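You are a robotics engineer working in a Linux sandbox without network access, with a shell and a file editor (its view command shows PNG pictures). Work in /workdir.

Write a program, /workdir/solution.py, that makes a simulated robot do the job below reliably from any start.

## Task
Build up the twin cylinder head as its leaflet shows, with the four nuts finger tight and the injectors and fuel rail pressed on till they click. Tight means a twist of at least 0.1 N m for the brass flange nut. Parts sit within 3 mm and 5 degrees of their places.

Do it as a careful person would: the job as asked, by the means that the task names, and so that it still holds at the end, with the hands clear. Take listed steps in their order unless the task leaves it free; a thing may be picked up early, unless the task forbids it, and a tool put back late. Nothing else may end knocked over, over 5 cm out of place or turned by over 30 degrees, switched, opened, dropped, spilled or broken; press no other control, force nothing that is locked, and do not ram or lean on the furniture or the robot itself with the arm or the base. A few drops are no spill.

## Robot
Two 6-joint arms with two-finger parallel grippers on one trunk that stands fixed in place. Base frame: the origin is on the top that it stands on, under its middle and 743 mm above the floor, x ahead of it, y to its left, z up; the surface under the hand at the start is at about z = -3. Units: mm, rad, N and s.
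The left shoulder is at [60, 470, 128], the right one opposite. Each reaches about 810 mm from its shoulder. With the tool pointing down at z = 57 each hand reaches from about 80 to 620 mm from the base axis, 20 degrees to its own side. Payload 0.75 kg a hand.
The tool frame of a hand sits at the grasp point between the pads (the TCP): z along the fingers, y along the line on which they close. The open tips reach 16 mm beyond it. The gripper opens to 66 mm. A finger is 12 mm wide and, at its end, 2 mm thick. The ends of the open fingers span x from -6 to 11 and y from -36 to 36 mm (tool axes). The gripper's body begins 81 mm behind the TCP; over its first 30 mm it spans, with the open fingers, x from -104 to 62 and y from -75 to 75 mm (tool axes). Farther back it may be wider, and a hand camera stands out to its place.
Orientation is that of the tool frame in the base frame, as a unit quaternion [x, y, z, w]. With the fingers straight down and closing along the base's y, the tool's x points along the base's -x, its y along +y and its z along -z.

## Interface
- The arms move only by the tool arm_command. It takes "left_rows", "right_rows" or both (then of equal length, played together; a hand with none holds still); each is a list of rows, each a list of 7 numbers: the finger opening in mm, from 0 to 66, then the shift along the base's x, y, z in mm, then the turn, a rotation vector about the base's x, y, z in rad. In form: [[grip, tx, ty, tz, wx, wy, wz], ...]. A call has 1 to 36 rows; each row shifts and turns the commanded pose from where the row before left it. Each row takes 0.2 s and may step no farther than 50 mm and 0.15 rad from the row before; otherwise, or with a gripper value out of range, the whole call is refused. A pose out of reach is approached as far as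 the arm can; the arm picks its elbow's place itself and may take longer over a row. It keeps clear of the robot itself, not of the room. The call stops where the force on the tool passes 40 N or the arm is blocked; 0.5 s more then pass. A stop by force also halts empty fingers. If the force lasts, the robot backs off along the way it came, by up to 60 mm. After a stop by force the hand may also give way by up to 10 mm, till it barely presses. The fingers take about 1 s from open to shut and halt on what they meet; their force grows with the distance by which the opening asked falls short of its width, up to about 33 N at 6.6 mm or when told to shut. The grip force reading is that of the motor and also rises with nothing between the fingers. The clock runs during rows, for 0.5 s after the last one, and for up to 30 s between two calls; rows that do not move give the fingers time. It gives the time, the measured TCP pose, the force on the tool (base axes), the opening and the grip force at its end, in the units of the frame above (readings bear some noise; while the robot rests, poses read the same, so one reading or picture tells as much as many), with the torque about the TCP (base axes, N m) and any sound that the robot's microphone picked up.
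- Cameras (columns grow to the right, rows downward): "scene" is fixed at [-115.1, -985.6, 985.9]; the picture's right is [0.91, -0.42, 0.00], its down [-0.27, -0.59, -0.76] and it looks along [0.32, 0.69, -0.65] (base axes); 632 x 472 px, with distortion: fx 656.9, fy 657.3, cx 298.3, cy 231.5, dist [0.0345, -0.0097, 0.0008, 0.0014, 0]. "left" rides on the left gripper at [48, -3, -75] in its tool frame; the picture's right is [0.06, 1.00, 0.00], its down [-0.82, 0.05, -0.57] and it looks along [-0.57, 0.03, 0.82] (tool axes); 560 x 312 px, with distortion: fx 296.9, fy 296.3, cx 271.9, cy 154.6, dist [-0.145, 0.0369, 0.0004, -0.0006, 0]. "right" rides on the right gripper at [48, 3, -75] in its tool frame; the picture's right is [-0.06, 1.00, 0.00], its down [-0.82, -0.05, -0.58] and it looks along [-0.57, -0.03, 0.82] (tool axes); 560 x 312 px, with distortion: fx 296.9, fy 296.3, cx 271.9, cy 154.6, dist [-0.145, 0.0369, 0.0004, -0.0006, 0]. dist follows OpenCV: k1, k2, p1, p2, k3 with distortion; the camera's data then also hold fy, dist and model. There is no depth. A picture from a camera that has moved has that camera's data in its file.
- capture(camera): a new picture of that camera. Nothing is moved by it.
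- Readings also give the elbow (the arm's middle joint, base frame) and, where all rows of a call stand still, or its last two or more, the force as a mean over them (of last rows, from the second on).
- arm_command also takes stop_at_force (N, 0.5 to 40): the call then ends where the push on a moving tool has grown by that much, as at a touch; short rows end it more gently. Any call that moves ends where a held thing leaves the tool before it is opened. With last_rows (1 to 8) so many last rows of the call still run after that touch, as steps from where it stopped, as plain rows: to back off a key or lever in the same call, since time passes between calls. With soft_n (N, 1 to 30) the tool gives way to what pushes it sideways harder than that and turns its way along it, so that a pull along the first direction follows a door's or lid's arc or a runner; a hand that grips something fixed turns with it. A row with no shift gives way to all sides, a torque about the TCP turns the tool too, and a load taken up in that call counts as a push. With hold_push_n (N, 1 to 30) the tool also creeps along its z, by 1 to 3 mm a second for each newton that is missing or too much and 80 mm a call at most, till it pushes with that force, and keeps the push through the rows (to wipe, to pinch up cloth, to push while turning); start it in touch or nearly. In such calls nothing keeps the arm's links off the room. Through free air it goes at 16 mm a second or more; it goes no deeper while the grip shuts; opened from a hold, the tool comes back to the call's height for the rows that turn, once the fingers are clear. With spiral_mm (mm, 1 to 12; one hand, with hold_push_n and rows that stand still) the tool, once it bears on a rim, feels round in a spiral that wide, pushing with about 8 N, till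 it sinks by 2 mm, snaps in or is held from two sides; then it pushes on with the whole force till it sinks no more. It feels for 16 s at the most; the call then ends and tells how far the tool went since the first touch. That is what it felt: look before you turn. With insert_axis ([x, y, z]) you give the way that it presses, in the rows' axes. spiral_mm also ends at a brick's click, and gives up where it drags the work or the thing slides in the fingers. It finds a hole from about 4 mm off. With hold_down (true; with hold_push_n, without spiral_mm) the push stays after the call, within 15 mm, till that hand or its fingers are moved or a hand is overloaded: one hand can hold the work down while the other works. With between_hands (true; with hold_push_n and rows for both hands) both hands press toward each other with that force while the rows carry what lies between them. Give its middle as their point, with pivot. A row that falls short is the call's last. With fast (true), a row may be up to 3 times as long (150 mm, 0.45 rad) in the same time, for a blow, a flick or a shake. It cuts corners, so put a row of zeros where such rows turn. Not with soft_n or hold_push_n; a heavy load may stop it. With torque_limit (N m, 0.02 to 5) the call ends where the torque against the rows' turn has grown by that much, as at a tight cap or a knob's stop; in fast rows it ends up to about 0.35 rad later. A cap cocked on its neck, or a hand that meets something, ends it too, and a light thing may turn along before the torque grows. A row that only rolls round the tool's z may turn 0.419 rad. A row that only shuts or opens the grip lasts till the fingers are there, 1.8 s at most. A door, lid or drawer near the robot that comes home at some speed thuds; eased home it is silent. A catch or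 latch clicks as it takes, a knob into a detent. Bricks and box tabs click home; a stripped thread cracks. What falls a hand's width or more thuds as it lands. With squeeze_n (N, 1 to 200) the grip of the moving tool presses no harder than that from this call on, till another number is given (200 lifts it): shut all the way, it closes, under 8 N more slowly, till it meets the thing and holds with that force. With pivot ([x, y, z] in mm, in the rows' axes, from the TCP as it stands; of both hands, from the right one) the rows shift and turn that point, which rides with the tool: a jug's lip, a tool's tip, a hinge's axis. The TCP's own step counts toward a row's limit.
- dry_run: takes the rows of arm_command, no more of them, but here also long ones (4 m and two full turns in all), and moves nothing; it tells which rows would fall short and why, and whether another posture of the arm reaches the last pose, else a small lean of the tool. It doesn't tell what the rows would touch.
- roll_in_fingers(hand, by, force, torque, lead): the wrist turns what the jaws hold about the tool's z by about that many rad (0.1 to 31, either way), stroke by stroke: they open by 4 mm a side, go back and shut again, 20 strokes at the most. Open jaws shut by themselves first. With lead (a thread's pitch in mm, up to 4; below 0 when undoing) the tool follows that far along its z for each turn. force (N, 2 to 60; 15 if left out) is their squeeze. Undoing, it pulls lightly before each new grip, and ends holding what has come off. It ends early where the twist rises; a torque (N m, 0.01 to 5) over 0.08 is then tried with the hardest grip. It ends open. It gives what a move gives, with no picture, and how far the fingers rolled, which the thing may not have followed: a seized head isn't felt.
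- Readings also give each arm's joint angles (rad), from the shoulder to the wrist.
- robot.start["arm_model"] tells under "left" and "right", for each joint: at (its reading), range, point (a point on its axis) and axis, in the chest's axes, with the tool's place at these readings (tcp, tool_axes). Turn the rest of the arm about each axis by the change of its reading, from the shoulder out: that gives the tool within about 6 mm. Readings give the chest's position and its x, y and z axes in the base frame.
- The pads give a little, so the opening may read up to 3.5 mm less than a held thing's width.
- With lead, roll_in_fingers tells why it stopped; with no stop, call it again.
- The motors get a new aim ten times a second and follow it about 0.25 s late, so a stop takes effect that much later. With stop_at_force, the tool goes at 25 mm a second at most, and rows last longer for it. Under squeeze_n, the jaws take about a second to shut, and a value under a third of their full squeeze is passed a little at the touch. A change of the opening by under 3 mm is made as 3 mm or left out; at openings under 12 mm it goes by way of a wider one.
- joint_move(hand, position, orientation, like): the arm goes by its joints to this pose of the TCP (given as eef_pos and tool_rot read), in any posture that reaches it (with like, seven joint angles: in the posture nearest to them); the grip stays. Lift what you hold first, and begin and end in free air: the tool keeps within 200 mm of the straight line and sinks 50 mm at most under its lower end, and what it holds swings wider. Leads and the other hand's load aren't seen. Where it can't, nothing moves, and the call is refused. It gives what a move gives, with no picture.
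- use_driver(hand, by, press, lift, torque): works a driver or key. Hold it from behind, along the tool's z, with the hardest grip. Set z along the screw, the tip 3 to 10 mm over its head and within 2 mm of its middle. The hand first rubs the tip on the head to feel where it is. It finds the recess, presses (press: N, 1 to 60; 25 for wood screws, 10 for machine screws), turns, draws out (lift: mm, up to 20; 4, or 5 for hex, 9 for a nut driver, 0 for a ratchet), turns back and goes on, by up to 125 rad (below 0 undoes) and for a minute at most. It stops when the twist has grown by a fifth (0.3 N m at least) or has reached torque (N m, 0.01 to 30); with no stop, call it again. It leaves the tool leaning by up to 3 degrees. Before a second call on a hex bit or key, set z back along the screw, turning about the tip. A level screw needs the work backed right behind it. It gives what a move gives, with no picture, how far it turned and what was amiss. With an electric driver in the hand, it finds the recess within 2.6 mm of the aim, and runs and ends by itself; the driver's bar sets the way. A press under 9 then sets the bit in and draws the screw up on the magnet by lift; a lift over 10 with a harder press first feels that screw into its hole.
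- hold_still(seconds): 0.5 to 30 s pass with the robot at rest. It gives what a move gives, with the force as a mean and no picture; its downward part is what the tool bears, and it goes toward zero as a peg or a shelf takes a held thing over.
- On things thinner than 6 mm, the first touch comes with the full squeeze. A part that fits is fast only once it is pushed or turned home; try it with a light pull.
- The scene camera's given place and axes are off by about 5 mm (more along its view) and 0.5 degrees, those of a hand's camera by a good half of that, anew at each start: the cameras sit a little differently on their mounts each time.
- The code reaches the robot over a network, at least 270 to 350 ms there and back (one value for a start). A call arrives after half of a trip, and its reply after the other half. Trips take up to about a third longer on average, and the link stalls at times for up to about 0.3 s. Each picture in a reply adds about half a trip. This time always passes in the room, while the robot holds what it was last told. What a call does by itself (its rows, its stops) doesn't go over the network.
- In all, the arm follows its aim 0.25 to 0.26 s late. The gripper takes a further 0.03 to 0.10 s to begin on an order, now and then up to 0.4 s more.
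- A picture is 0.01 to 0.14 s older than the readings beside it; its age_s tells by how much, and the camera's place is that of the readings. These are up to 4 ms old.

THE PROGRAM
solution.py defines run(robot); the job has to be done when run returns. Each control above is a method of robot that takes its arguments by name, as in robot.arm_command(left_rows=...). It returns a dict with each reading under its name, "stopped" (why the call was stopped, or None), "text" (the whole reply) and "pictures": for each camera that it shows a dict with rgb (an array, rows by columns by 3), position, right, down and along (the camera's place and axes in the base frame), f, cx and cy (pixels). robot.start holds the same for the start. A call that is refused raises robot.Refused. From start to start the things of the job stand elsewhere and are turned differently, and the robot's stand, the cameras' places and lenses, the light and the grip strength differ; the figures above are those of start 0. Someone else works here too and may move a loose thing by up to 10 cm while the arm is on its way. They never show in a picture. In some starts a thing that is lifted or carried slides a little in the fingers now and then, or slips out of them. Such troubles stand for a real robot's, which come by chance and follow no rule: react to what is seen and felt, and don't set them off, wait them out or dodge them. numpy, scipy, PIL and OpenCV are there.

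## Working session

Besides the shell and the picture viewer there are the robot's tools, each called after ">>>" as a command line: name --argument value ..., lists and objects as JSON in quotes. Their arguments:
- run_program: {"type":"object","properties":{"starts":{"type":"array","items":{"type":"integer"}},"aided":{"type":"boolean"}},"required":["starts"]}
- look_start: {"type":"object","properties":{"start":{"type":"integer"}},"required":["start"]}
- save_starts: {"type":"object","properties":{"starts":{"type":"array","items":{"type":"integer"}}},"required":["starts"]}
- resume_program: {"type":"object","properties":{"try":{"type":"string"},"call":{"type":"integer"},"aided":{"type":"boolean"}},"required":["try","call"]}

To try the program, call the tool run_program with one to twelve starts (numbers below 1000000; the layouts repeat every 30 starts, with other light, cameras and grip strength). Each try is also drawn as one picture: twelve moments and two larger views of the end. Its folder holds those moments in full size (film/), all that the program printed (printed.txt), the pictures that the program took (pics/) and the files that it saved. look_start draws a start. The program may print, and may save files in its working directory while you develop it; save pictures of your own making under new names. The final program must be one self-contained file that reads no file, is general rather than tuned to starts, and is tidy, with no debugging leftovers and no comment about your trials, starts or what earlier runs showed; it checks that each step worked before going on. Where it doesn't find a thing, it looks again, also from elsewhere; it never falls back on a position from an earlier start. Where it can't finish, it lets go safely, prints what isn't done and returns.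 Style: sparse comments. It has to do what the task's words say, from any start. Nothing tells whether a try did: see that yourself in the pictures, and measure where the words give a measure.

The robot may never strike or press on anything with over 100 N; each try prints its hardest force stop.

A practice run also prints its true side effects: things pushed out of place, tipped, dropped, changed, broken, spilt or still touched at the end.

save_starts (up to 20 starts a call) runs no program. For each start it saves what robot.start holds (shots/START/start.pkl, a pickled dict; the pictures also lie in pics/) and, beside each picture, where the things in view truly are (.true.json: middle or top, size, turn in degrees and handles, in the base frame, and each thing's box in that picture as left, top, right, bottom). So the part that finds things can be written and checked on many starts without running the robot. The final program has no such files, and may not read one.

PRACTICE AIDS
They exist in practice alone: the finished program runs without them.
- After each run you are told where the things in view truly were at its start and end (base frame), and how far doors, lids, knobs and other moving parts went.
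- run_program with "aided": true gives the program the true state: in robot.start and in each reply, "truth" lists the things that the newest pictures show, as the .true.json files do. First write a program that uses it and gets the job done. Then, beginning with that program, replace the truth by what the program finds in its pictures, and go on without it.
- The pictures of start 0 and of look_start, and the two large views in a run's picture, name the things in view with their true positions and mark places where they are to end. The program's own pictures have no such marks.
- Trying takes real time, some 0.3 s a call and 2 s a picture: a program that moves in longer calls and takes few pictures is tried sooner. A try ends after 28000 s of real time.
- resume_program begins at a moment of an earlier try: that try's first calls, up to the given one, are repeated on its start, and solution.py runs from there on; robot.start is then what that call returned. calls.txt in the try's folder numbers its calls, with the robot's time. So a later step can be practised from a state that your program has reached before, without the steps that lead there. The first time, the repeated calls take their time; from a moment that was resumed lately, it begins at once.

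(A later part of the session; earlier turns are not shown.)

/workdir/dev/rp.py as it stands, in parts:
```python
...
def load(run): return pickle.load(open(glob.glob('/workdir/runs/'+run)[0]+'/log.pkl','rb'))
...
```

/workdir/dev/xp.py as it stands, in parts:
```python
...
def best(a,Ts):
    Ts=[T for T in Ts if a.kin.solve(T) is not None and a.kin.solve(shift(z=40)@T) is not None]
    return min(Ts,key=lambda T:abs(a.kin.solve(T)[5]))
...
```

>>> run_program --starts '[2010,2011,2012,2013,2014,2015,2016,2017]'

```text
start 2010: the program ran to its end; ended at 1747 s after 920 calls; force stops 2, the hardest at 44 N; side effects: none; picture: runs/047_start2010/film.png
truly, at the start (base frame, mm): shimmed tappet middle [329.0, 347.0, 9.0], turned -4.0 degrees; shimmed tappet middle [476.0, 68.0, 9.0], turned 150.0 degrees; shimmed tappet middle [554.0, -5.0, 9.0], turned 99.0 degrees; camshaft middle [310.0, 269.0, 18.0], turned 177.0 degrees; cam bearing cap middle [431.0, -459.0, 6.0], turned 152.0 degrees; cam bearing cap middle [507.0, -66.0, 6.0], turned 95.0 degrees; brass flange nut middle [369.0, -331.0, 3.0], turned -41.0 degrees; brass flange nut middle [415.0, -243.0, 3.0], turned -48.0 degrees; brass flange nut middle [339.0, -208.0, 3.0], turned 121.0 degrees; brass flange nut middle [394.0, -284.0, 3.0], turned -57.0 degrees; port injector middle [251.0, -73.0, 6.0], turned -22.0 degrees; port injector middle [83.0, -242.0, 6.0], turned -38.0 degrees; fuel rail middle [513.0, -175.0, 7.0], turned -32.0 degrees; long lead boot middle [293.0, 431.0, 7.0], turned 1.0 degrees; long lead boot middle [335.0, 440.0, 7.0], turned 1.0 degrees; long lead boot middle [251.0, 439.0, 7.0], turned 1.0 degrees
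truly, at the end (base frame, mm): shimmed tappet middle [369.0, -66.0, 71.0], turned 117.0 degrees; shimmed tappet middle [369.0, -26.0, 71.0], turned 178.0 degrees; shimmed tappet middle [367.0, 10.0, 71.0], turned 144.0 degrees; camshaft middle [368.0, -28.0, 99.0], turned -89.0 degrees; cam bearing cap middle [367.0, 44.0, 109.0], turned -89.0 degrees; cam bearing cap middle [371.0, -136.0, 109.0], turned -89.0 degrees; brass flange nut middle [349.0, -136.0, 124.0], turned -81.0 degrees; brass flange nut middle [345.0, 43.0, 124.0], turned -5.0 degrees; brass flange nut middle [393.0, -135.0, 124.0], turned -154.0 degrees; brass flange nut middle [389.0, 44.0, 124.0], turned 110.0 degrees; port injector middle [294.0, -86.0, 56.0], turned -90.0 degrees; port injector middle [292.0, -9.0, 56.0], turned -90.0 degrees; fuel rail middle [297.0, -48.0, 90.0], turned 91.0 degrees; long lead boot middle [335.0, 440.0, 7.0], turned 1.0 degrees; long lead boot middle [293.0, 431.0, 7.0], turned 1.0 degrees; long lead boot middle [251.0, 439.0, 7.0], turned 1.0 degrees
The cylinder head is built up.

start 2011: the program ran to its end; ended at 1609 s after 805 calls; force stops 0; side effects: none; picture: runs/047_start2011/film.png
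truly, at the start (base frame, mm): shimmed tappet middle [527.0, 321.0, 3.0], turned -158.0 degrees; shimmed tappet middle [200.0, 104.0, 3.0], turned -23.0 degrees; shimmed tappet middle [414.0, 484.0, 3.0], turned -172.0 degrees; shimmed tappet middle [473.0, 175.0, 3.0], turned -23.0 degrees; camshaft middle [396.0, 269.0, 28.0], turned 173.0 degrees; cam bearing cap middle [455.0, 112.0, 0.0], turned -152.0 degrees; cam bearing cap middle [262.0, -254.0, 0.0], turned -16.0 degrees; brass flange nut middle [313.0, -209.0, -3.0], turned 27.0 degrees; brass flange nut middle [359.0, -230.0, -3.0], turned -28.0 degrees; brass flange nut middle [246.0, -184.0, -3.0], turned -65.0 degrees; brass flange nut middle [109.0, 42.0, -3.0], turned 35.0 degrees; port injector middle [359.0, -167.0, 0.0], turned -104.0 degrees; port injector middle [484.0, -10.0, 0.0], turned 106.0 degrees; fuel rail middle [265.0, -348.0, 1.0], turned -12.0 degrees; cylinder head leaflet middle [647.0, 12.0, 133.0], turned -97.0 degrees
truly, at the end (base frame, mm): shimmed tappet middle [323.0, -4.0, 64.0], turned 72.0 degrees; shimmed tappet middle [332.0, 70.0, 64.0], turned 117.0 degrees; shimmed tappet middle [336.0, 105.0, 64.0], turned -110.0 degrees; shimmed tappet middle [327.0, 31.0, 64.0], turned -24.0 degrees; camshaft middle [332.0, 70.0, 91.0], turned -97.0 degrees; cam bearing cap middle [340.0, 138.0, 101.0], turned -98.0 degrees; cam bearing cap middle [318.0, -37.0, 101.0], turned 84.0 degrees; brass flange nut middle [297.0, -34.0, 116.0], turned 116.0 degrees; brass flange nut middle [340.0, -39.0, 116.0], turned -139.0 degrees; brass flange nut middle [361.0, 135.0, 116.0], turned -123.0 degrees; brass flange nut middle [319.0, 140.0, 116.0], turned 114.0 degrees; port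 injector middle [260.0, 97.0, 49.0], turned -98.0 degrees; port injector middle [251.0, 22.0, 49.0], turned -100.0 degrees; fuel rail middle [260.0, 59.0, 83.0], turned 83.0 degrees; long lead boot middle [323.0, 534.0, 1.0], turned -7.0 degrees; long lead boot middle [365.0, 537.0, 1.0], turned -7.0 degrees
The cylinder head is built up.

start 2012: the program ran to its end; ended at 1883 s after 921 calls; force stops 0; side effects: none; picture: runs/047_start2012/film.png
truly, at the start (base frame, mm): shimmed tappet middle [506.0, 406.0, 4.0], turned -123.0 degrees; shimmed tappet middle [182.0, 192.0, 4.0], turned 123.0 degrees; shimmed tappet middle [530.0, 166.0, 4.0], turned -166.0 degrees; shimmed tappet middle [288.0, 217.0, 4.0], turned -100.0 degrees; camshaft middle [437.0, 183.0, 16.0], turned -92.0 degrees; cam bearing cap middle [481.0, -103.0, 0.0], turned 100.0 degrees; cam bearing cap middle [417.0, -26.0, 0.0], turned 157.0 degrees; brass flange nut middle [132.0, -7.0, -3.0], turned 8.0 degrees; brass flange nut middle [171.0, -3.0, -3.0], turned 156.0 degrees; brass flange nut middle [138.0, -169.0, -3.0], turned -90.0 degrees; brass flange nut middle [208.0, -137.0, -3.0], turned -141.0 degrees; port injector middle [281.0, -130.0, 0.0], turned 165.0 degrees; port injector middle [576.0, -252.0, 0.0], turned 152.0 degrees; fuel rail middle [175.0, -285.0, 1.0], turned -9.0 degrees; cylinder head leaflet middle [653.0, 16.0, 124.0], turned -95.0 degrees
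truly, at the end (base frame, mm): shimmed tappet middle [330.0, -13.0, 68.0], turned 51.0 degrees; shimmed tappet middle [333.0, 24.0, 68.0], turned 64.0 degrees; shimmed tappet middle [340.0, 102.0, 68.0], turned -78.0 degrees; shimmed tappet middle [337.0, 65.0, 68.0], turned -142.0 degrees; camshaft middle [337.0, 65.0, 97.0], turned -95.0 degrees; cam bearing cap middle [343.0, 137.0, 106.0], turned -96.0 degrees; cam bearing cap middle [327.0, -48.0, 106.0], turned 85.0 degrees; brass flange nut middle [366.0, 135.0, 122.0], turned -103.0 degrees; brass flange nut middle [321.0, 139.0, 122.0], turned -39.0 degrees; brass flange nut middle [304.0, -45.0, 122.0], turned -165.0 degrees; brass flange nut middle [349.0, -50.0, 122.0], turned -119.0 degrees; port injector middle [261.0, 91.0, 52.0], turned -96.0 degrees; port injector middle [254.0, 12.0, 52.0], turned -93.0 degrees; fuel rail middle [262.0, 51.0, 87.0], turned 85.0 degrees; long lead boot middle [312.0, 527.0, 1.0], turned -5.0 degrees; long lead boot middle [355.0, 532.0, 1.0], turned -5.0 degrees
The cylinder head is built up.

start 2013: the program ran to its end; ended at 1593 s after 817 calls; force stops 0; side effects: none; picture: runs/047_start2013/film.png
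truly, at the start (base frame, mm): shimmed tappet middle [155.0, 217.0, 8.0], turned -27.0 degrees; shimmed tappet middle [237.0, 336.0, 8.0], turned -36.0 degrees; shimmed tappet middle [506.0, -50.0, 8.0], turned 16.0 degrees; shimmed tappet middle [382.0, 336.0, 8.0], turned -28.0 degrees; camshaft middle [410.0, 152.0, 18.0], turned 173.0 degrees; cam bearing cap middle [366.0, -362.0, 4.0], turned -159.0 degrees; cam bearing cap middle [157.0, -44.0, 4.0], turned 40.0 degrees; brass flange nut middle [212.0, 157.0, 1.0], turned 159.0 degrees; brass flange nut middle [490.0, -147.0, 1.0], turned -112.0 degrees; brass flange nut middle [509.0, -345.0, 1.0], turned -42.0 degrees; brass flange nut middle [358.0, -250.0, 1.0], turned 177.0 degrees; port injector middle [521.0, 51.0, 4.0], turned -148.0 degrees; port injector middle [442.0, -379.0, 4.0], turned 9.0 degrees; cylinder head leaflet middle [667.0, -44.0, 119.0], turned -94.0 degrees
truly, at the end (base frame, mm): shimmed tappet middle [356.0, 8.0, 76.0], turned 165.0 degrees; shimmed tappet middle [357.0, 48.0, 76.0], turned -86.0 degrees; shimmed tappet middle [354.0, -36.0, 76.0], turned -121.0 degrees; camshaft middle [356.0, 8.0, 107.0], turned -92.0 degrees; cam bearing cap middle [351.0, -113.0, 118.0], turned 88.0 degrees; cam bearing cap middle [360.0, 85.0, 118.0], turned -92.0 degrees; brass flange nut middle [335.0, 86.0, 135.0], turned -72.0 degrees; brass flange nut middle [375.0, -114.0, 135.0], turned 80.0 degrees; brass flange nut middle [327.0, -112.0, 135.0], turned 140.0 degrees; brass flange nut middle [383.0, 84.0, 135.0], turned 45.0 degrees; port injector middle [270.0, -53.0, 60.0], turned -91.0 degrees; port injector middle [273.0, 31.0, 60.0], turned -94.0 degrees; fuel rail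 middle [276.0, -11.0, 97.0], turned 88.0 degrees; long lead boot middle [308.0, 467.0, 4.0], turned -2.0 degrees; long lead boot middle [350.0, 474.0, 4.0], turned -2.0 degrees; long lead boot middle [266.0, 477.0, 4.0], turned -2.0 degrees
The cylinder head is built up.

start 2014: the program ran to its end; ended at 1634 s after 819 calls; force stops 1, the hardest at 40 N; side effects: none; picture: runs/047_start2014/film.png
truly, at the start (base frame, mm): shimmed tappet middle [559.0, 231.0, 12.0], turned 135.0 degrees; shimmed tappet middle [129.0, 301.0, 12.0], turned 25.0 degrees; shimmed tappet middle [402.0, 343.0, 12.0], turned -84.0 degrees; shimmed tappet middle [267.0, 335.0, 12.0], turned 159.0 degrees; camshaft middle [279.0, 155.0, 22.0], turned 179.0 degrees; cam bearing cap middle [425.0, -12.0, 8.0], turned -139.0 degrees; cam bearing cap middle [227.0, -280.0, 8.0], turned -48.0 degrees; brass flange nut middle [181.0, -104.0, 5.0], turned -20.0 degrees; brass flange nut middle [570.0, -308.0, 5.0], turned 90.0 degrees; brass flange nut middle [135.0, -209.0, 5.0], turned 113.0 degrees; brass flange nut middle [436.0, 56.0, 5.0], turned -60.0 degrees; port injector middle [501.0, 143.0, 8.0], turned 157.0 degrees; port injector middle [345.0, -210.0, 8.0], turned 21.0 degrees; fuel rail middle [157.0, -160.0, 9.0], turned -4.0 degrees; cylinder head leaflet middle [634.0, -49.0, 138.0], turned -96.0 degrees
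truly, at the end (base frame, mm): shimmed tappet middle [322.0, 46.0, 78.0], turned -145.0 degrees; shimmed tappet middle [318.0, 7.0, 78.0], turned 131.0 degrees; shimmed tappet middle [314.0, -36.0, 78.0], turned -136.0 degrees; shimmed tappet middle [310.0, -74.0, 78.0], turned -4.0 degrees; camshaft middle [318.0, 5.0, 109.0], turned -96.0 degrees; cam bearing cap middle [305.0, -110.0, 119.0], turned -97.0 degrees; cam bearing cap middle [326.0, 81.0, 119.0], turned -96.0 degrees; brass flange nut middle [282.0, -108.0, 135.0], turned 150.0 degrees; brass flange nut middle [329.0, -113.0, 135.0], turned 142.0 degrees; brass flange nut middle [349.0, 79.0, 135.0], turned 35.0 degrees; brass flange nut middle [303.0, 84.0, 135.0], turned 161.0 degrees; port injector middle [231.0, -47.0, 62.0], turned -98.0 degrees; port injector middle [240.0, 35.0, 62.0], turned -96.0 degrees; fuel rail middle [240.0, -6.0, 99.0], turned 84.0 degrees; long lead boot middle [343.0, 472.0, 9.0], turned -6.0 degrees; long lead boot middle [300.0, 469.0, 9.0], turned -6.0 degrees
The cylinder head is built up.

start 2015: the program ran to its end; ended at 1567 s after 817 calls; force stops 0; side effects: none; picture: runs/047_start2015/film.png
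truly, at the start (base frame, mm): shimmed tappet middle [340.0, 358.0, 11.0], turned -15.0 degrees; shimmed tappet middle [597.0, 391.0, 11.0], turned 122.0 degrees; shimmed tappet middle [141.0, 110.0, 11.0], turned 55.0 degrees; shimmed tappet middle [657.0, 244.0, 11.0], turned 87.0 degrees; camshaft middle [491.0, 173.0, 21.0], turned 83.0 degrees; cam bearing cap middle [495.0, -21.0, 7.0], turned -62.0 degrees; cam bearing cap middle [383.0, -175.0, 7.0], turned 88.0 degrees; brass flange nut middle [112.0, -18.0, 4.0], turned -117.0 degrees; brass flange nut middle [241.0, -301.0, 4.0], turned -112.0 degrees; brass flange nut middle [430.0, -298.0, 4.0], turned 105.0 degrees; brass flange nut middle [520.0, -237.0, 4.0], turned -49.0 degrees; port injector middle [475.0, -127.0, 7.0], turned 69.0 degrees; port injector middle [318.0, -143.0, 7.0], turned -4.0 degrees; fuel rail middle [106.0, -201.0, 8.0], turned 75.0 degrees
truly, at the end (base frame, mm): shimmed tappet middle [336.0, 61.0, 80.0], turned -20.0 degrees; shimmed tappet middle [335.0, 16.0, 80.0], turned -162.0 degrees; shimmed tappet middle [335.0, -25.0, 80.0], turned -44.0 degrees; shimmed tappet middle [336.0, 102.0, 80.0], turned -98.0 degrees; camshaft middle [336.0, 59.0, 112.0], turned -91.0 degrees; cam bearing cap middle [334.0, -63.0, 123.0], turned -90.0 degrees; cam bearing cap middle [336.0, 139.0, 123.0], turned -90.0 degrees; brass flange nut middle [312.0, 139.0, 140.0], turned 17.0 degrees; brass flange nut middle [361.0, 139.0, 140.0], turned 73.0 degrees; brass flange nut middle [310.0, -62.0, 140.0], turned -111.0 degrees; brass flange nut middle [359.0, -63.0, 140.0], turned -64.0 degrees; port injector middle [250.0, -4.0, 63.0], turned -91.0 degrees; port injector middle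 [251.0, 82.0, 63.0], turned -88.0 degrees; fuel rail middle [255.0, 39.0, 102.0], turned 90.0 degrees; long lead boot middle [316.0, 525.0, 7.0], turned -1.0 degrees; long lead boot middle [274.0, 518.0, 7.0], turned -1.0 degrees
The cylinder head is built up.

start 2016: the program ran to its end; ended at 1633 s after 811 calls; force stops 0; side effects: none; picture: runs/047_start2016/film.png
truly, at the start (base frame, mm): shimmed tappet middle [251.0, 286.0, 5.0], turned 1.0 degrees; shimmed tappet middle [462.0, 229.0, 5.0], turned -92.0 degrees; shimmed tappet middle [637.0, 233.0, 5.0], turned 144.0 degrees; shimmed tappet middle [404.0, 287.0, 5.0], turned 127.0 degrees; camshaft middle [194.0, 33.0, 15.0], turned -132.0 degrees; cam bearing cap middle [232.0, -279.0, 2.0], turned -8.0 degrees; brass flange nut middle [130.0, -177.0, -1.0], turned 12.0 degrees; brass flange nut middle [319.0, -294.0, -1.0], turned 66.0 degrees; brass flange nut middle [327.0, -466.0, -1.0], turned 95.0 degrees; brass flange nut middle [369.0, -212.0, -1.0], turned -120.0 degrees; port injector middle [458.0, -89.0, 2.0], turned -132.0 degrees; port injector middle [487.0, -182.0, 2.0], turned -99.0 degrees; fuel rail middle [484.0, -438.0, 3.0], turned -167.0 degrees
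truly, at the end (base frame, mm): shimmed tappet middle [347.0, -81.0, 71.0], turned 56.0 degrees; shimmed tappet middle [352.0, -39.0, 71.0], turned -116.0 degrees; shimmed tappet middle [356.0, 0.0, 71.0], turned 85.0 degrees; camshaft middle [352.0, -40.0, 102.0], turned -96.0 degrees; cam bearing cap middle [340.0, -155.0, 112.0], turned 83.0 degrees; cam bearing cap middle [360.0, 35.0, 112.0], turned -97.0 degrees; brass flange nut middle [337.0, 38.0, 128.0], turned 85.0 degrees; brass flange nut middle [383.0, 33.0, 128.0], turned -31.0 degrees; brass flange nut middle [316.0, -153.0, 128.0], turned -39.0 degrees; brass flange nut middle [363.0, -158.0, 128.0], turned -51.0 degrees; port injector middle [274.0, -11.0, 55.0], turned -97.0 degrees; fuel rail middle [274.0, -52.0, 92.0], turned 84.0 degrees; long lead boot middle [335.0, 424.0, 2.0], turned -6.0 degrees; long lead boot middle [294.0, 436.0, 2.0], turned -6.0 degrees; long lead boot middle [378.0, 427.0, 2.0], turned -6.0 degrees; long lead boot middle [251.0, 433.0, 2.0], turned -6.0 degrees
The cylinder head is built up.

start 2017: the program ran to its end; ended at 1678 s after 871 calls; force stops 0; side effects: none; picture: runs/047_start2017/film.png
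truly, at the start (base frame, mm): shimmed tappet middle [160.0, 180.0, 6.0], turned -149.0 degrees; shimmed tappet middle [594.0, 338.0, 6.0], turned -62.0 degrees; shimmed tappet middle [519.0, 43.0, 6.0], turned 35.0 degrees; shimmed tappet middle [143.0, 296.0, 6.0], turned -88.0 degrees; camshaft middle [480.0, 295.0, 17.0], turned 83.0 degrees; cam bearing cap middle [487.0, -76.0, 2.0], turned 36.0 degrees; cam bearing cap middle [521.0, -163.0, 2.0], turned 8.0 degrees; brass flange nut middle [205.0, 50.0, -1.0], turned 75.0 degrees; brass flange nut middle [147.0, -18.0, -1.0], turned 34.0 degrees; brass flange nut middle [518.0, 129.0, -1.0], turned 165.0 degrees; brass flange nut middle [268.0, -259.0, -1.0], turned 100.0 degrees; port injector middle [132.0, -148.0, 2.0], turned -85.0 degrees; port injector middle [558.0, -257.0, 2.0], turned -50.0 degrees; fuel rail middle [210.0, -63.0, 4.0], turned -96.0 degrees; cylinder head leaflet middle [661.0, 73.0, 127.0], turned -88.0 degrees
truly, at the end (base frame, mm): shimmed tappet middle [347.0, -4.0, 76.0], turned 162.0 degrees; shimmed tappet middle [343.0, 82.0, 76.0], turned -146.0 degrees; shimmed tappet middle [342.0, 123.0, 76.0], turned 113.0 degrees; shimmed tappet middle [345.0, 37.0, 76.0], turned -112.0 degrees; camshaft middle [343.0, 79.0, 108.0], turned -88.0 degrees; cam bearing cap middle [339.0, 160.0, 118.0], turned 91.0 degrees; cam bearing cap middle [348.0, -41.0, 118.0], turned -88.0 degrees; brass flange nut middle [364.0, 161.0, 135.0], turned -151.0 degrees; brass flange nut middle [315.0, 159.0, 135.0], turned 92.0 degrees; brass flange nut middle [373.0, -40.0, 135.0], turned 9.0 degrees; brass flange nut middle [324.0, -43.0, 135.0], turned 143.0 degrees; port injector middle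 [257.0, 99.0, 59.0], turned -89.0 degrees; port injector middle [261.0, 13.0, 59.0], turned -88.0 degrees; fuel rail middle [264.0, 56.0, 98.0], turned 92.0 degrees; long lead boot middle [298.0, 545.0, 2.0], turned 2.0 degrees; long lead boot middle [256.0, 535.0, 2.0], turned 2.0 degrees
The cylinder head is built up.
```

```bash
cd /workdir && ls runs/047_start2016/pics | tail -6 && cat > dev/endpic.py <<'E'
"""Hand pictures near the end of unaided runs that show the deck best, and the last one."""
import sys,glob,json,cv2,numpy as np
rows=[]
for a in sys.argv[1:]:
    run,x,y=a.split(':'); c=np.array([float(x),float(y),85]); best=[]
    fs=sorted(glob.glob(f'/workdir/runs/{run}/pics/*.json'),key=lambda f:int(f.split('/')[-1].split('_')[0]))
    for f in fs[-22:]:
        d=json.load(open(f)); R=np.array([d['right'],d['down'],d['along']])
        P=(c+np.array([[0,s,0] for s in(-65,-20,20,65)])-d['position'])@R.T; uv=P[:,:2]/P[:,2:]*d['f']+[d['cx'],d['cy']]
        best.append((((P[:,2]>0)&(uv[:,0]>10)&(uv[:,0]<550)&(uv[:,1]>10)&(uv[:,1]<230)).sum()-P[:,2].mean()/1000,f))
    rows.append(np.hstack([cv2.imread(f[:-4]+'png') for f in (max(best)[1],fs[-2],fs[-1])]))
cv2.imwrite('/workdir/v/a.jpg',cv2.resize(np.vstack(rows),None,fx=.8,fy=.8,interpolation=cv2.INTER_AREA))
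E
python3 dev/endpic.py 047_start2010:369:-46 047_start2013:355:-14 047_start2016:350:-60
```

```text
859_right.json
859_right.png
868_right.json
868_right.png
870_right.json
870_right.png
```

View /workdir/v/a.jpg

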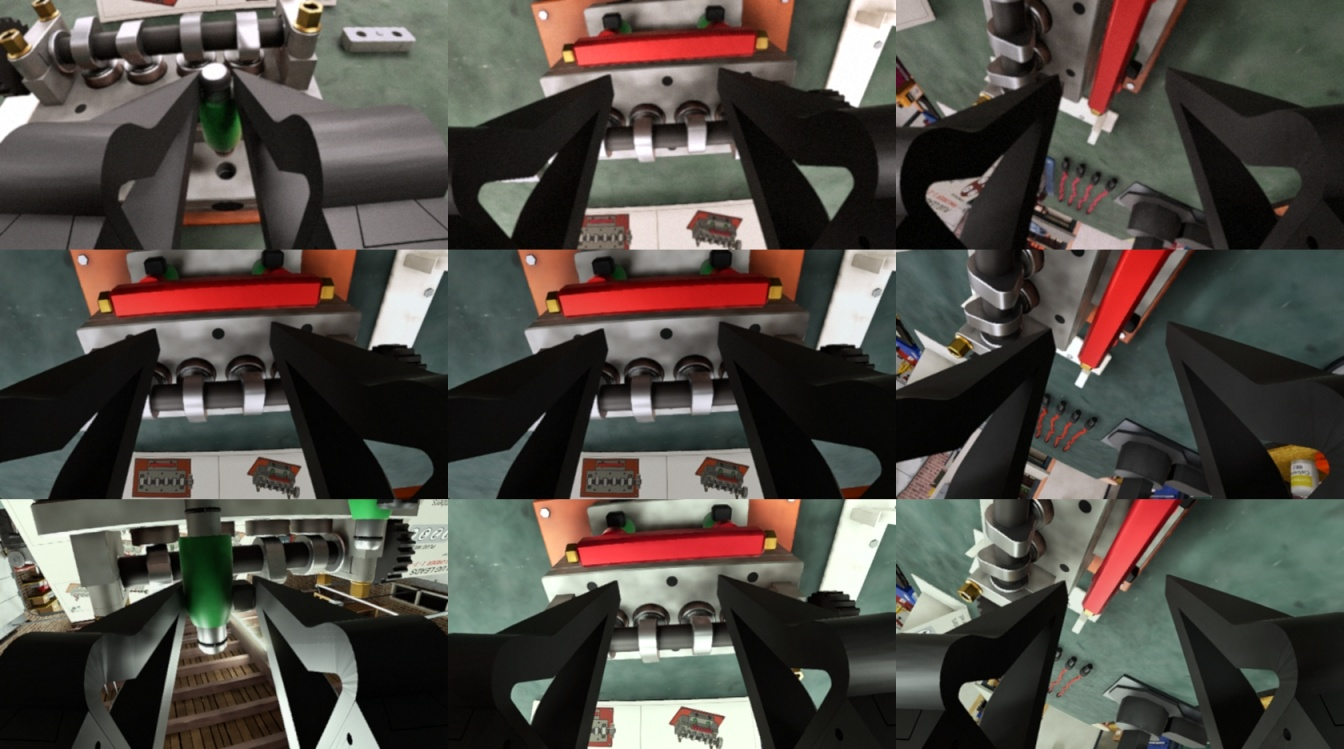

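>>> run_program --starts '[2018,2019,2020,2021,2022,2023,2024,2025]'

```text
start 2018: the program ran to its end; ended at 1748 s after 884 calls; force stops 0; side effects: none; picture: runs/048_start2018/film.png
truly, at the start (base frame, mm): shimmed tappet middle [470.0, -91.0, 5.0], turned -121.0 degrees; shimmed tappet middle [373.0, 268.0, 5.0], turned -86.0 degrees; shimmed tappet middle [144.0, 204.0, 5.0], turned -49.0 degrees; shimmed tappet middle [301.0, 259.0, 5.0], turned -80.0 degrees; camshaft middle [368.0, 90.0, 30.0], turned -176.0 degrees; cam bearing cap middle [360.0, -385.0, 1.0], turned -152.0 degrees; cam bearing cap middle [294.0, -459.0, 1.0], turned 9.0 degrees; brass flange nut middle [176.0, -60.0, -1.0], turned -148.0 degrees; brass flange nut middle [510.0, -171.0, -1.0], turned 147.0 degrees; brass flange nut middle [470.0, -281.0, -1.0], turned -172.0 degrees; brass flange nut middle [417.0, -320.0, -1.0], turned -81.0 degrees; port injector middle [264.0, -311.0, 1.0], turned -121.0 degrees; port injector middle [595.0, -329.0, 1.0], turned 85.0 degrees; fuel rail middle [473.0, -484.0, 3.0], turned 162.0 degrees; cylinder head leaflet middle [643.0, -65.0, 130.0], turned -86.0 degrees; long lead boot middle [245.0, 337.0, 2.0], turned 4.0 degrees
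truly, at the end (base frame, mm): shimmed tappet middle [340.0, -80.0, 67.0], turned 7.0 degrees; shimmed tappet middle [345.0, -157.0, 67.0], turned 0.0 degrees; shimmed tappet middle [342.0, -117.0, 67.0], turned 141.0 degrees; camshaft middle [342.0, -117.0, 95.0], turned -86.0 degrees; cam bearing cap middle [337.0, -48.0, 105.0], turned -85.0 degrees; cam bearing cap middle [350.0, -226.0, 105.0], turned -86.0 degrees; brass flange nut middle [315.0, -49.0, 120.0], turned 5.0 degrees; brass flange nut middle [372.0, -225.0, 120.0], turned 94.0 degrees; brass flange nut middle [328.0, -228.0, 120.0], turned -11.0 degrees; brass flange nut middle [359.0, -46.0, 120.0], turned 51.0 degrees; port injector middle [265.0, -104.0, 52.0], turned -88.0 degrees; port injector middle [271.0, -180.0, 52.0], turned -87.0 degrees; fuel rail middle [272.0, -142.0, 86.0], turned 94.0 degrees; long lead boot middle [286.0, 347.0, 2.0], turned 4.0 degrees; long lead boot middle [245.0, 337.0, 2.0], turned 4.0 degrees; long lead boot middle [203.0, 342.0, 2.0], turned 4.0 degrees
The cylinder head is built up.

start 2019: the program ran to its end; ended at 1733 s after 882 calls; force stops 0; side effects: none; picture: runs/048_start2019/film.png
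truly, at the start (base frame, mm): shimmed tappet middle [189.0, -60.0, 12.0], turned -46.0 degrees; shimmed tappet middle [509.0, 60.0, 12.0], turned -19.0 degrees; shimmed tappet middle [182.0, 23.0, 12.0], turned -47.0 degrees; shimmed tappet middle [420.0, 209.0, 12.0], turned -6.0 degrees; camshaft middle [382.0, 114.0, 37.0], turned -173.0 degrees; cam bearing cap middle [487.0, -542.0, 8.0], turned 139.0 degrees; cam bearing cap middle [492.0, -289.0, 8.0], turned -21.0 degrees; brass flange nut middle [525.0, -443.0, 5.0], turned 59.0 degrees; brass flange nut middle [565.0, -281.0, 5.0], turned -84.0 degrees; brass flange nut middle [468.0, -400.0, 5.0], turned 126.0 degrees; brass flange nut middle [331.0, -283.0, 5.0], turned -177.0 degrees; port injector middle [519.0, -161.0, 8.0], turned 30.0 degrees; port injector middle [359.0, -432.0, 8.0], turned -97.0 degrees; fuel rail middle [241.0, -286.0, 9.0], turned -33.0 degrees; long lead boot middle [289.0, 367.0, 9.0], turned 7.0 degrees; firing order chart middle [583.0, 635.0, 136.0], turned -83.0 degrees
truly, at the end (base frame, mm): shimmed tappet middle [370.0, -135.0, 74.0], turned 99.0 degrees; shimmed tappet middle [361.0, -58.0, 74.0], turned -40.0 degrees; shimmed tappet middle [375.0, -171.0, 74.0], turned 129.0 degrees; shimmed tappet middle [366.0, -94.0, 74.0], turned 172.0 degrees; camshaft middle [366.0, -96.0, 103.0], turned -83.0 degrees; cam bearing cap middle [379.0, -205.0, 113.0], turned -82.0 degrees; cam bearing cap middle [358.0, -24.0, 113.0], turned 96.0 degrees; brass flange nut middle [336.0, -27.0, 128.0], turned 31.0 degrees; brass flange nut middle [356.0, -207.0, 128.0], turned -43.0 degrees; brass flange nut middle [380.0, -22.0, 128.0], turned -37.0 degrees; brass flange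 nut middle [401.0, -202.0, 128.0], turned 62.0 degrees; port injector middle [296.0, -162.0, 59.0], turned -84.0 degrees; port injector middle [288.0, -85.0, 59.0], turned -84.0 degrees; fuel rail middle [296.0, -123.0, 94.0], turned 97.0 degrees; long lead boot middle [289.0, 367.0, 9.0], turned 7.0 degrees; long lead boot middle [248.0, 354.0, 9.0], turned 7.0 degrees
The cylinder head is built up.

start 2020: the program ran to its end; ended at 1720 s after 877 calls; force stops 0; side effects: none; picture: runs/048_start2020/film.png
truly, at the start (base frame, mm): shimmed tappet middle [199.0, 30.0, 7.0], turned -163.0 degrees; shimmed tappet middle [318.0, 236.0, 7.0], turned 168.0 degrees; shimmed tappet middle [196.0, 134.0, 7.0], turned -96.0 degrees; shimmed tappet middle [412.0, 311.0, 7.0], turned -163.0 degrees; camshaft middle [355.0, 111.0, 32.0], turned -174.0 degrees; cam bearing cap middle [220.0, -557.0, 4.0], turned 154.0 degrees; cam bearing cap middle [476.0, -45.0, 4.0], turned 22.0 degrees; brass flange nut middle [505.0, -294.0, 1.0], turned -22.0 degrees; brass flange nut middle [311.0, -276.0, 1.0], turned 80.0 degrees; brass flange nut middle [645.0, -333.0, 1.0], turned -167.0 degrees; brass flange nut middle [347.0, -467.0, 1.0], turned -142.0 degrees; port injector middle [438.0, -558.0, 4.0], turned -145.0 degrees; port injector middle [484.0, -423.0, 4.0], turned 11.0 degrees; fuel rail middle [467.0, -189.0, 5.0], turned -106.0 degrees; cylinder head leaflet middle [650.0, -70.0, 136.0], turned -85.0 degrees; long lead boot middle [222.0, 352.0, 5.0], turned 6.0 degrees
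truly, at the end (base frame, mm): shimmed tappet middle [338.0, -98.0, 68.0], turned -119.0 degrees; shimmed tappet middle [342.0, -137.0, 68.0], turned 55.0 degrees; shimmed tappet middle [334.0, -62.0, 68.0], turned -19.0 degrees; camshaft middle [338.0, -97.0, 96.0], turned -84.0 degrees; cam bearing cap middle [331.0, -29.0, 105.0], turned 95.0 degrees; cam bearing cap middle [350.0, -205.0, 105.0], turned -84.0 degrees; brass flange nut middle [352.0, -27.0, 120.0], turned 23.0 degrees; brass flange nut middle [329.0, -207.0, 120.0], turned -38.0 degrees; brass flange nut middle [371.0, -202.0, 120.0], turned 179.0 degrees; brass flange nut middle [309.0, -32.0, 120.0], turned 97.0 degrees; port injector middle [271.0, -162.0, 53.0], turned -85.0 degrees; port injector middle [262.0, -88.0, 53.0], turned -85.0 degrees; fuel rail middle [270.0, -125.0, 87.0], turned 97.0 degrees; long lead boot middle [263.0, 364.0, 5.0], turned 6.0 degrees; long lead boot middle [222.0, 352.0, 5.0], turned 6.0 degrees; long lead boot middle [180.0, 355.0, 5.0], turned 6.0 degrees
The cylinder head is built up.

start 2021: the program ran to its end; ended at 1434 s after 744 calls; force stops 0; side effects: none; picture: runs/048_start2021/film.png
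truly, at the start (base frame, mm): shimmed tappet middle [252.0, 204.0, 4.0], turned -168.0 degrees; shimmed tappet middle [187.0, 102.0, 4.0], turned -51.0 degrees; shimmed tappet middle [486.0, -6.0, 4.0], turned 81.0 degrees; shimmed tappet middle [513.0, -63.0, 4.0], turned 45.0 degrees; camshaft middle [385.0, 102.0, 31.0], turned -177.0 degrees; cam bearing cap middle [555.0, -443.0, 0.0], turned 109.0 degrees; cam bearing cap middle [480.0, -187.0, 0.0], turned -11.0 degrees; brass flange nut middle [348.0, -588.0, -3.0], turned -178.0 degrees; brass flange nut middle [484.0, -118.0, -3.0], turned 44.0 degrees; brass flange nut middle [475.0, -270.0, -3.0], turned -64.0 degrees; brass flange nut middle [167.0, -185.0, -3.0], turned 131.0 degrees; port injector middle [540.0, -171.0, 0.0], turned -97.0 degrees; port injector middle [454.0, -516.0, 0.0], turned -49.0 degrees; fuel rail middle [327.0, -406.0, 1.0], turned -174.0 degrees; long lead boot middle [263.0, 349.0, 0.0], turned 3.0 degrees; long lead boot middle [304.0, 360.0, 0.0], turned 3.0 degrees
truly, at the end (base frame, mm): shimmed tappet middle [354.0, -64.0, 71.0], turned 121.0 degrees; shimmed tappet middle [356.0, -103.0, 71.0], turned 72.0 degrees; shimmed tappet middle [359.0, -146.0, 71.0], turned -90.0 degrees; camshaft middle [357.0, -103.0, 102.0], turned -87.0 degrees; cam bearing cap middle [352.0, -28.0, 112.0], turned -87.0 degrees; cam bearing cap middle [364.0, -222.0, 112.0], turned 92.0 degrees; brass flange nut middle [388.0, -221.0, 128.0], turned 124.0 degrees; brass flange nut middle [340.0, -223.0, 128.0], turned -94.0 degrees; brass flange nut middle [329.0, -29.0, 128.0], turned 40.0 degrees; port injector middle [279.0, -171.0, 55.0], turned -88.0 degrees; port injector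 middle [274.0, -88.0, 55.0], turned -88.0 degrees; fuel rail middle [281.0, -130.0, 92.0], turned 94.0 degrees; long lead boot middle [304.0, 360.0, 0.0], turned 3.0 degrees; long lead boot middle [263.0, 349.0, 0.0], turned 3.0 degrees; firing order chart middle [613.0, 612.0, 124.0], turned -87.0 degrees
The cylinder head is built up.

start 2022: the program ran to its end; ended at 1729 s after 899 calls; force stops 0; side effects: none; picture: runs/048_start2022/film.png
truly, at the start (base frame, mm): shimmed tappet middle [319.0, 312.0, 8.0], turned -44.0 degrees; shimmed tappet middle [246.0, 346.0, 8.0], turned 11.0 degrees; shimmed tappet middle [476.0, -27.0, 8.0], turned 12.0 degrees; shimmed tappet middle [131.0, 144.0, 8.0], turned -149.0 degrees; camshaft middle [534.0, 342.0, 18.0], turned -87.0 degrees; cam bearing cap middle [258.0, -281.0, 4.0], turned 126.0 degrees; cam bearing cap middle [465.0, -139.0, 4.0], turned 168.0 degrees; brass flange nut middle [442.0, 93.0, 1.0], turned -28.0 degrees; brass flange nut middle [569.0, -381.0, 1.0], turned -136.0 degrees; brass flange nut middle [173.0, 23.0, 1.0], turned 61.0 degrees; brass flange nut middle [331.0, -339.0, 1.0], turned 148.0 degrees; port injector middle [571.0, -312.0, 4.0], turned 120.0 degrees; port injector middle [394.0, -371.0, 4.0], turned 3.0 degrees; fuel rail middle [409.0, -202.0, 5.0], turned 75.0 degrees; cylinder head leaflet middle [638.0, -17.0, 117.0], turned -93.0 degrees; long lead boot middle [293.0, 478.0, 4.0], turned -2.0 degrees
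truly, at the end (base frame, mm): shimmed tappet middle [342.0, -25.0, 74.0], turned -51.0 degrees; shimmed tappet middle [343.0, 18.0, 74.0], turned -37.0 degrees; shimmed tappet middle [345.0, 57.0, 74.0], turned 34.0 degrees; shimmed tappet middle [341.0, -64.0, 74.0], turned 38.0 degrees; camshaft middle [343.0, 16.0, 105.0], turned -92.0 degrees; cam bearing cap middle [346.0, 93.0, 115.0], turned 87.0 degrees; cam bearing cap middle [339.0, -100.0, 115.0], turned -93.0 degrees; brass flange nut middle [363.0, -101.0, 131.0], turned -159.0 degrees; brass flange nut middle [316.0, -99.0, 131.0], turned 94.0 degrees; brass flange nut middle [322.0, 94.0, 131.0], turned 164.0 degrees; brass flange nut middle [370.0, 92.0, 131.0], turned 40.0 degrees; port injector middle [260.0, -41.0, 58.0], turned -93.0 degrees; port injector middle [263.0, 41.0, 58.0], turned -94.0 degrees; fuel rail middle [266.0, -1.0, 95.0], turned 88.0 degrees; long lead boot middle [335.0, 484.0, 4.0], turned -2.0 degrees; long lead boot middle [293.0, 478.0, 4.0], turned -2.0 degrees
The cylinder head is built up.

start 2023: the program ran to its end; ended at 1595 s after 807 calls; force stops 0; side effects: none; picture: runs/048_start2023/film.png
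truly, at the start (base frame, mm): shimmed tappet middle [202.0, 210.0, 4.0], turned -49.0 degrees; shimmed tappet middle [87.0, -78.0, 4.0], turned 64.0 degrees; shimmed tappet middle [191.0, 85.0, 4.0], turned -151.0 degrees; shimmed tappet middle [163.0, 28.0, 4.0], turned 30.0 degrees; camshaft middle [474.0, 125.0, 13.0], turned 91.0 degrees; cam bearing cap middle [450.0, -293.0, 0.0], turned 136.0 degrees; cam bearing cap middle [225.0, -298.0, 0.0], turned -80.0 degrees; brass flange nut middle [508.0, -436.0, -3.0], turned -91.0 degrees; brass flange nut middle [221.0, -411.0, -3.0], turned -111.0 degrees; brass flange nut middle [155.0, -86.0, -3.0], turned -33.0 degrees; brass flange nut middle [353.0, -378.0, -3.0], turned 132.0 degrees; port injector middle [114.0, -315.0, 0.0], turned 117.0 degrees; port injector middle [210.0, -215.0, 0.0], turned -19.0 degrees; fuel rail middle [388.0, -498.0, 1.0], turned -92.0 degrees; long lead boot middle [306.0, 336.0, 2.0], turned 0.0 degrees; firing order chart middle [631.0, 566.0, 128.0], turned -90.0 degrees
truly, at the end (base frame, mm): shimmed tappet middle [326.0, -97.0, 64.0], turned 40.0 degrees; shimmed tappet middle [325.0, -171.0, 64.0], turned 34.0 degrees; shimmed tappet middle [325.0, -132.0, 64.0], turned -169.0 degrees; shimmed tappet middle [325.0, -206.0, 64.0], turned -168.0 degrees; camshaft middle [326.0, -134.0, 92.0], turned -90.0 degrees; cam bearing cap middle [326.0, -64.0, 101.0], turned 89.0 degrees; cam bearing cap middle [325.0, -239.0, 101.0], turned -90.0 degrees; brass flange nut middle [303.0, -239.0, 116.0], turned 40.0 degrees; brass flange nut middle [346.0, -239.0, 116.0], turned -96.0 degrees; brass flange nut middle [347.0, -64.0, 116.0], turned -80.0 degrees; brass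 flange nut middle [305.0, -64.0, 116.0], turned 55.0 degrees; port injector middle [252.0, -114.0, 49.0], turned -92.0 degrees; port injector middle [251.0, -188.0, 49.0], turned -91.0 degrees; fuel rail middle [256.0, -151.0, 83.0], turned 90.0 degrees; long lead boot middle [180.0, 329.0, 2.0], turned 0.0 degrees; firing order chart middle [631.0, 566.0, 128.0], turned -90.0 degrees
The cylinder head is built up.

start 2024: the program ran to its end; ended at 1552 s after 817 calls; force stops 0; side effects: none; picture: runs/048_start2024/film.png
truly, at the start (base frame, mm): shimmed tappet middle [279.0, 239.0, 11.0], turned 121.0 degrees; shimmed tappet middle [293.0, 173.0, 11.0], turned -74.0 degrees; shimmed tappet middle [466.0, -15.0, 11.0], turned 70.0 degrees; shimmed tappet middle [451.0, -119.0, 11.0], turned -166.0 degrees; camshaft middle [292.0, 37.0, 21.0], turned 0.0 degrees; cam bearing cap middle [132.0, -230.0, 8.0], turned 109.0 degrees; cam bearing cap middle [484.0, -253.0, 8.0], turned 38.0 degrees; brass flange nut middle [521.0, -368.0, 5.0], turned -44.0 degrees; brass flange nut middle [246.0, -402.0, 5.0], turned 135.0 degrees; brass flange nut middle [543.0, -460.0, 5.0], turned -59.0 degrees; brass flange nut middle [285.0, -482.0, 5.0], turned 155.0 degrees; port injector middle [508.0, -170.0, 8.0], turned -175.0 degrees; port injector middle [364.0, -364.0, 8.0], turned 51.0 degrees; fuel rail middle [284.0, -590.0, 9.0], turned 55.0 degrees; long lead boot middle [303.0, 358.0, 9.0], turned 2.0 degrees; long lead boot middle [261.0, 349.0, 9.0], turned 2.0 degrees
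truly, at the end (base frame, mm): shimmed tappet middle [341.0, -71.0, 74.0], turned -26.0 degrees; shimmed tappet middle [342.0, -107.0, 74.0], turned -100.0 degrees; shimmed tappet middle [343.0, -148.0, 74.0], turned -57.0 degrees; shimmed tappet middle [344.0, -185.0, 74.0], turned -164.0 degrees; camshaft middle [342.0, -108.0, 103.0], turned -88.0 degrees; cam bearing cap middle [340.0, -37.0, 112.0], turned 91.0 degrees; cam bearing cap middle [346.0, -218.0, 112.0], turned -88.0 degrees; brass flange nut middle [368.0, -217.0, 128.0], turned 146.0 degrees; brass flange nut middle [323.0, -219.0, 128.0], turned 101.0 degrees; brass flange nut middle [317.0, -38.0, 128.0], turned -180.0 degrees; brass flange nut middle [362.0, -36.0, 128.0], turned 105.0 degrees; port injector middle [267.0, -169.0, 59.0], turned -88.0 degrees; port injector middle [265.0, -91.0, 59.0], turned -90.0 degrees; fuel rail middle [270.0, -130.0, 94.0], turned 92.0 degrees; long lead boot middle [303.0, 358.0, 9.0], turned 2.0 degrees; long lead boot middle [261.0, 349.0, 9.0], turned 2.0 degrees
The cylinder head is built up.

start 2025: the program ran to its end; ended at 1766 s after 868 calls; force stops 0; side effects: none; picture: runs/048_start2025/film.png
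truly, at the start (base frame, mm): shimmed tappet middle [394.0, 216.0, 6.0], turned 155.0 degrees; shimmed tappet middle [198.0, -109.0, 6.0], turned -97.0 degrees; shimmed tappet middle [363.0, 274.0, 6.0], turned 147.0 degrees; shimmed tappet middle [474.0, -58.0, 6.0], turned -10.0 degrees; camshaft middle [298.0, 38.0, 19.0], turned -156.0 degrees; cam bearing cap middle [421.0, -348.0, 2.0], turned -137.0 degrees; cam bearing cap middle [451.0, -507.0, 2.0], turned -173.0 degrees; brass flange nut middle [193.0, -461.0, -1.0], turned -105.0 degrees; brass flange nut middle [278.0, -362.0, -1.0], turned -26.0 degrees; brass flange nut middle [200.0, -410.0, -1.0], turned 98.0 degrees; brass flange nut middle [461.0, -213.0, -1.0], turned 86.0 degrees; port injector middle [528.0, -485.0, 2.0], turned 64.0 degrees; port injector middle [473.0, -147.0, 2.0], turned -78.0 degrees; fuel rail middle [548.0, -249.0, 3.0], turned -97.0 degrees; long lead boot middle [296.0, 347.0, 3.0], turned 4.0 degrees; firing order chart middle [602.0, 602.0, 125.0], turned -86.0 degrees
truly, at the end (base frame, mm): shimmed tappet middle [353.0, -117.0, 70.0], turned 106.0 degrees; shimmed tappet middle [358.0, -196.0, 70.0], turned -118.0 degrees; shimmed tappet middle [350.0, -79.0, 70.0], turned 62.0 degrees; shimmed tappet middle [356.0, -158.0, 70.0], turned 135.0 degrees; camshaft middle [353.0, -119.0, 100.0], turned -86.0 degrees; cam bearing cap middle [347.0, -44.0, 110.0], turned -86.0 degrees; cam bearing cap middle [360.0, -230.0, 110.0], turned -87.0 degrees; brass flange nut middle [338.0, -232.0, 125.0], turned -164.0 degrees; brass flange nut middle [384.0, -229.0, 125.0], turned 61.0 degrees; brass flange nut middle [371.0, -43.0, 125.0], turned 29.0 degrees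; brass flange nut middle [325.0, -46.0, 125.0], turned 93.0 degrees; port injector middle [273.0, -103.0, 55.0], turned -87.0 degrees; port injector middle [278.0, -182.0, 55.0], turned -88.0 degrees; fuel rail middle [280.0, -143.0, 90.0], turned 94.0 degrees; long lead boot middle [296.0, 347.0, 3.0], turned 4.0 degrees; long lead boot middle [255.0, 336.0, 3.0], turned 4.0 degrees
The cylinder head is built up.
```

```bash
cd /workdir && python3 - <<'E'
import cv2,glob,json,numpy as np
def views(run,c,n=1,last=26):
    c=np.array(c,float); best=[]
    fs=sorted(glob.glob(f'runs/{run}/pics/*.json'),key=lambda f:int(f.split('/')[-1].split('_')[0]))
    for f in fs[-last:]:
        d=json.load(open(f)); P=np.array([d['right'],d['down'],d['along']])@(c-d['position']); x=P[:2]/P[2]; r=x@x
        uv=x*(1-.145*r+.037*r*r)*d['f']+[d['cx'],d['cy']]
        if P[2]>0 and 15<uv[0]<545 and 12<uv[1]<135: best.append((P[2]+uv[1],f,uv))
    out=[]
    for _,f,uv in sorted(best,key=lambda b:b[0])[:n]:
        im=cv2.imread(f[:-4]+'png'); cv2.circle(im,tuple(uv.astype(int)),34,(255,255,0),1); cv2.putText(im,run[-4:]+' '+f.split('/')[-1][:3],(5,300),0,.7,(0,255,255),2); out.append(im)
    return out
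ims=views('048_start2021',[376,-26,128],1,60)+views('048_start2021',[362,-186,80])+views('048_start2018',[348,-194,76])+views('048_start2020',[346,-173,77])+views('047_start2013',[353,-76,86])+views('047_start2016',[343,-120,80])
while len(ims)%3: ims.append(0*ims[0])
cv2.imwrite('v/a.jpg',cv2.resize(np.vstack([np.hstack(ims[i:i+3]) for i in range(0,len(ims),3)]),None,fx=.75,fy=.75,interpolation=cv2.INTER_AREA))
E
```

```text
(no output)
```

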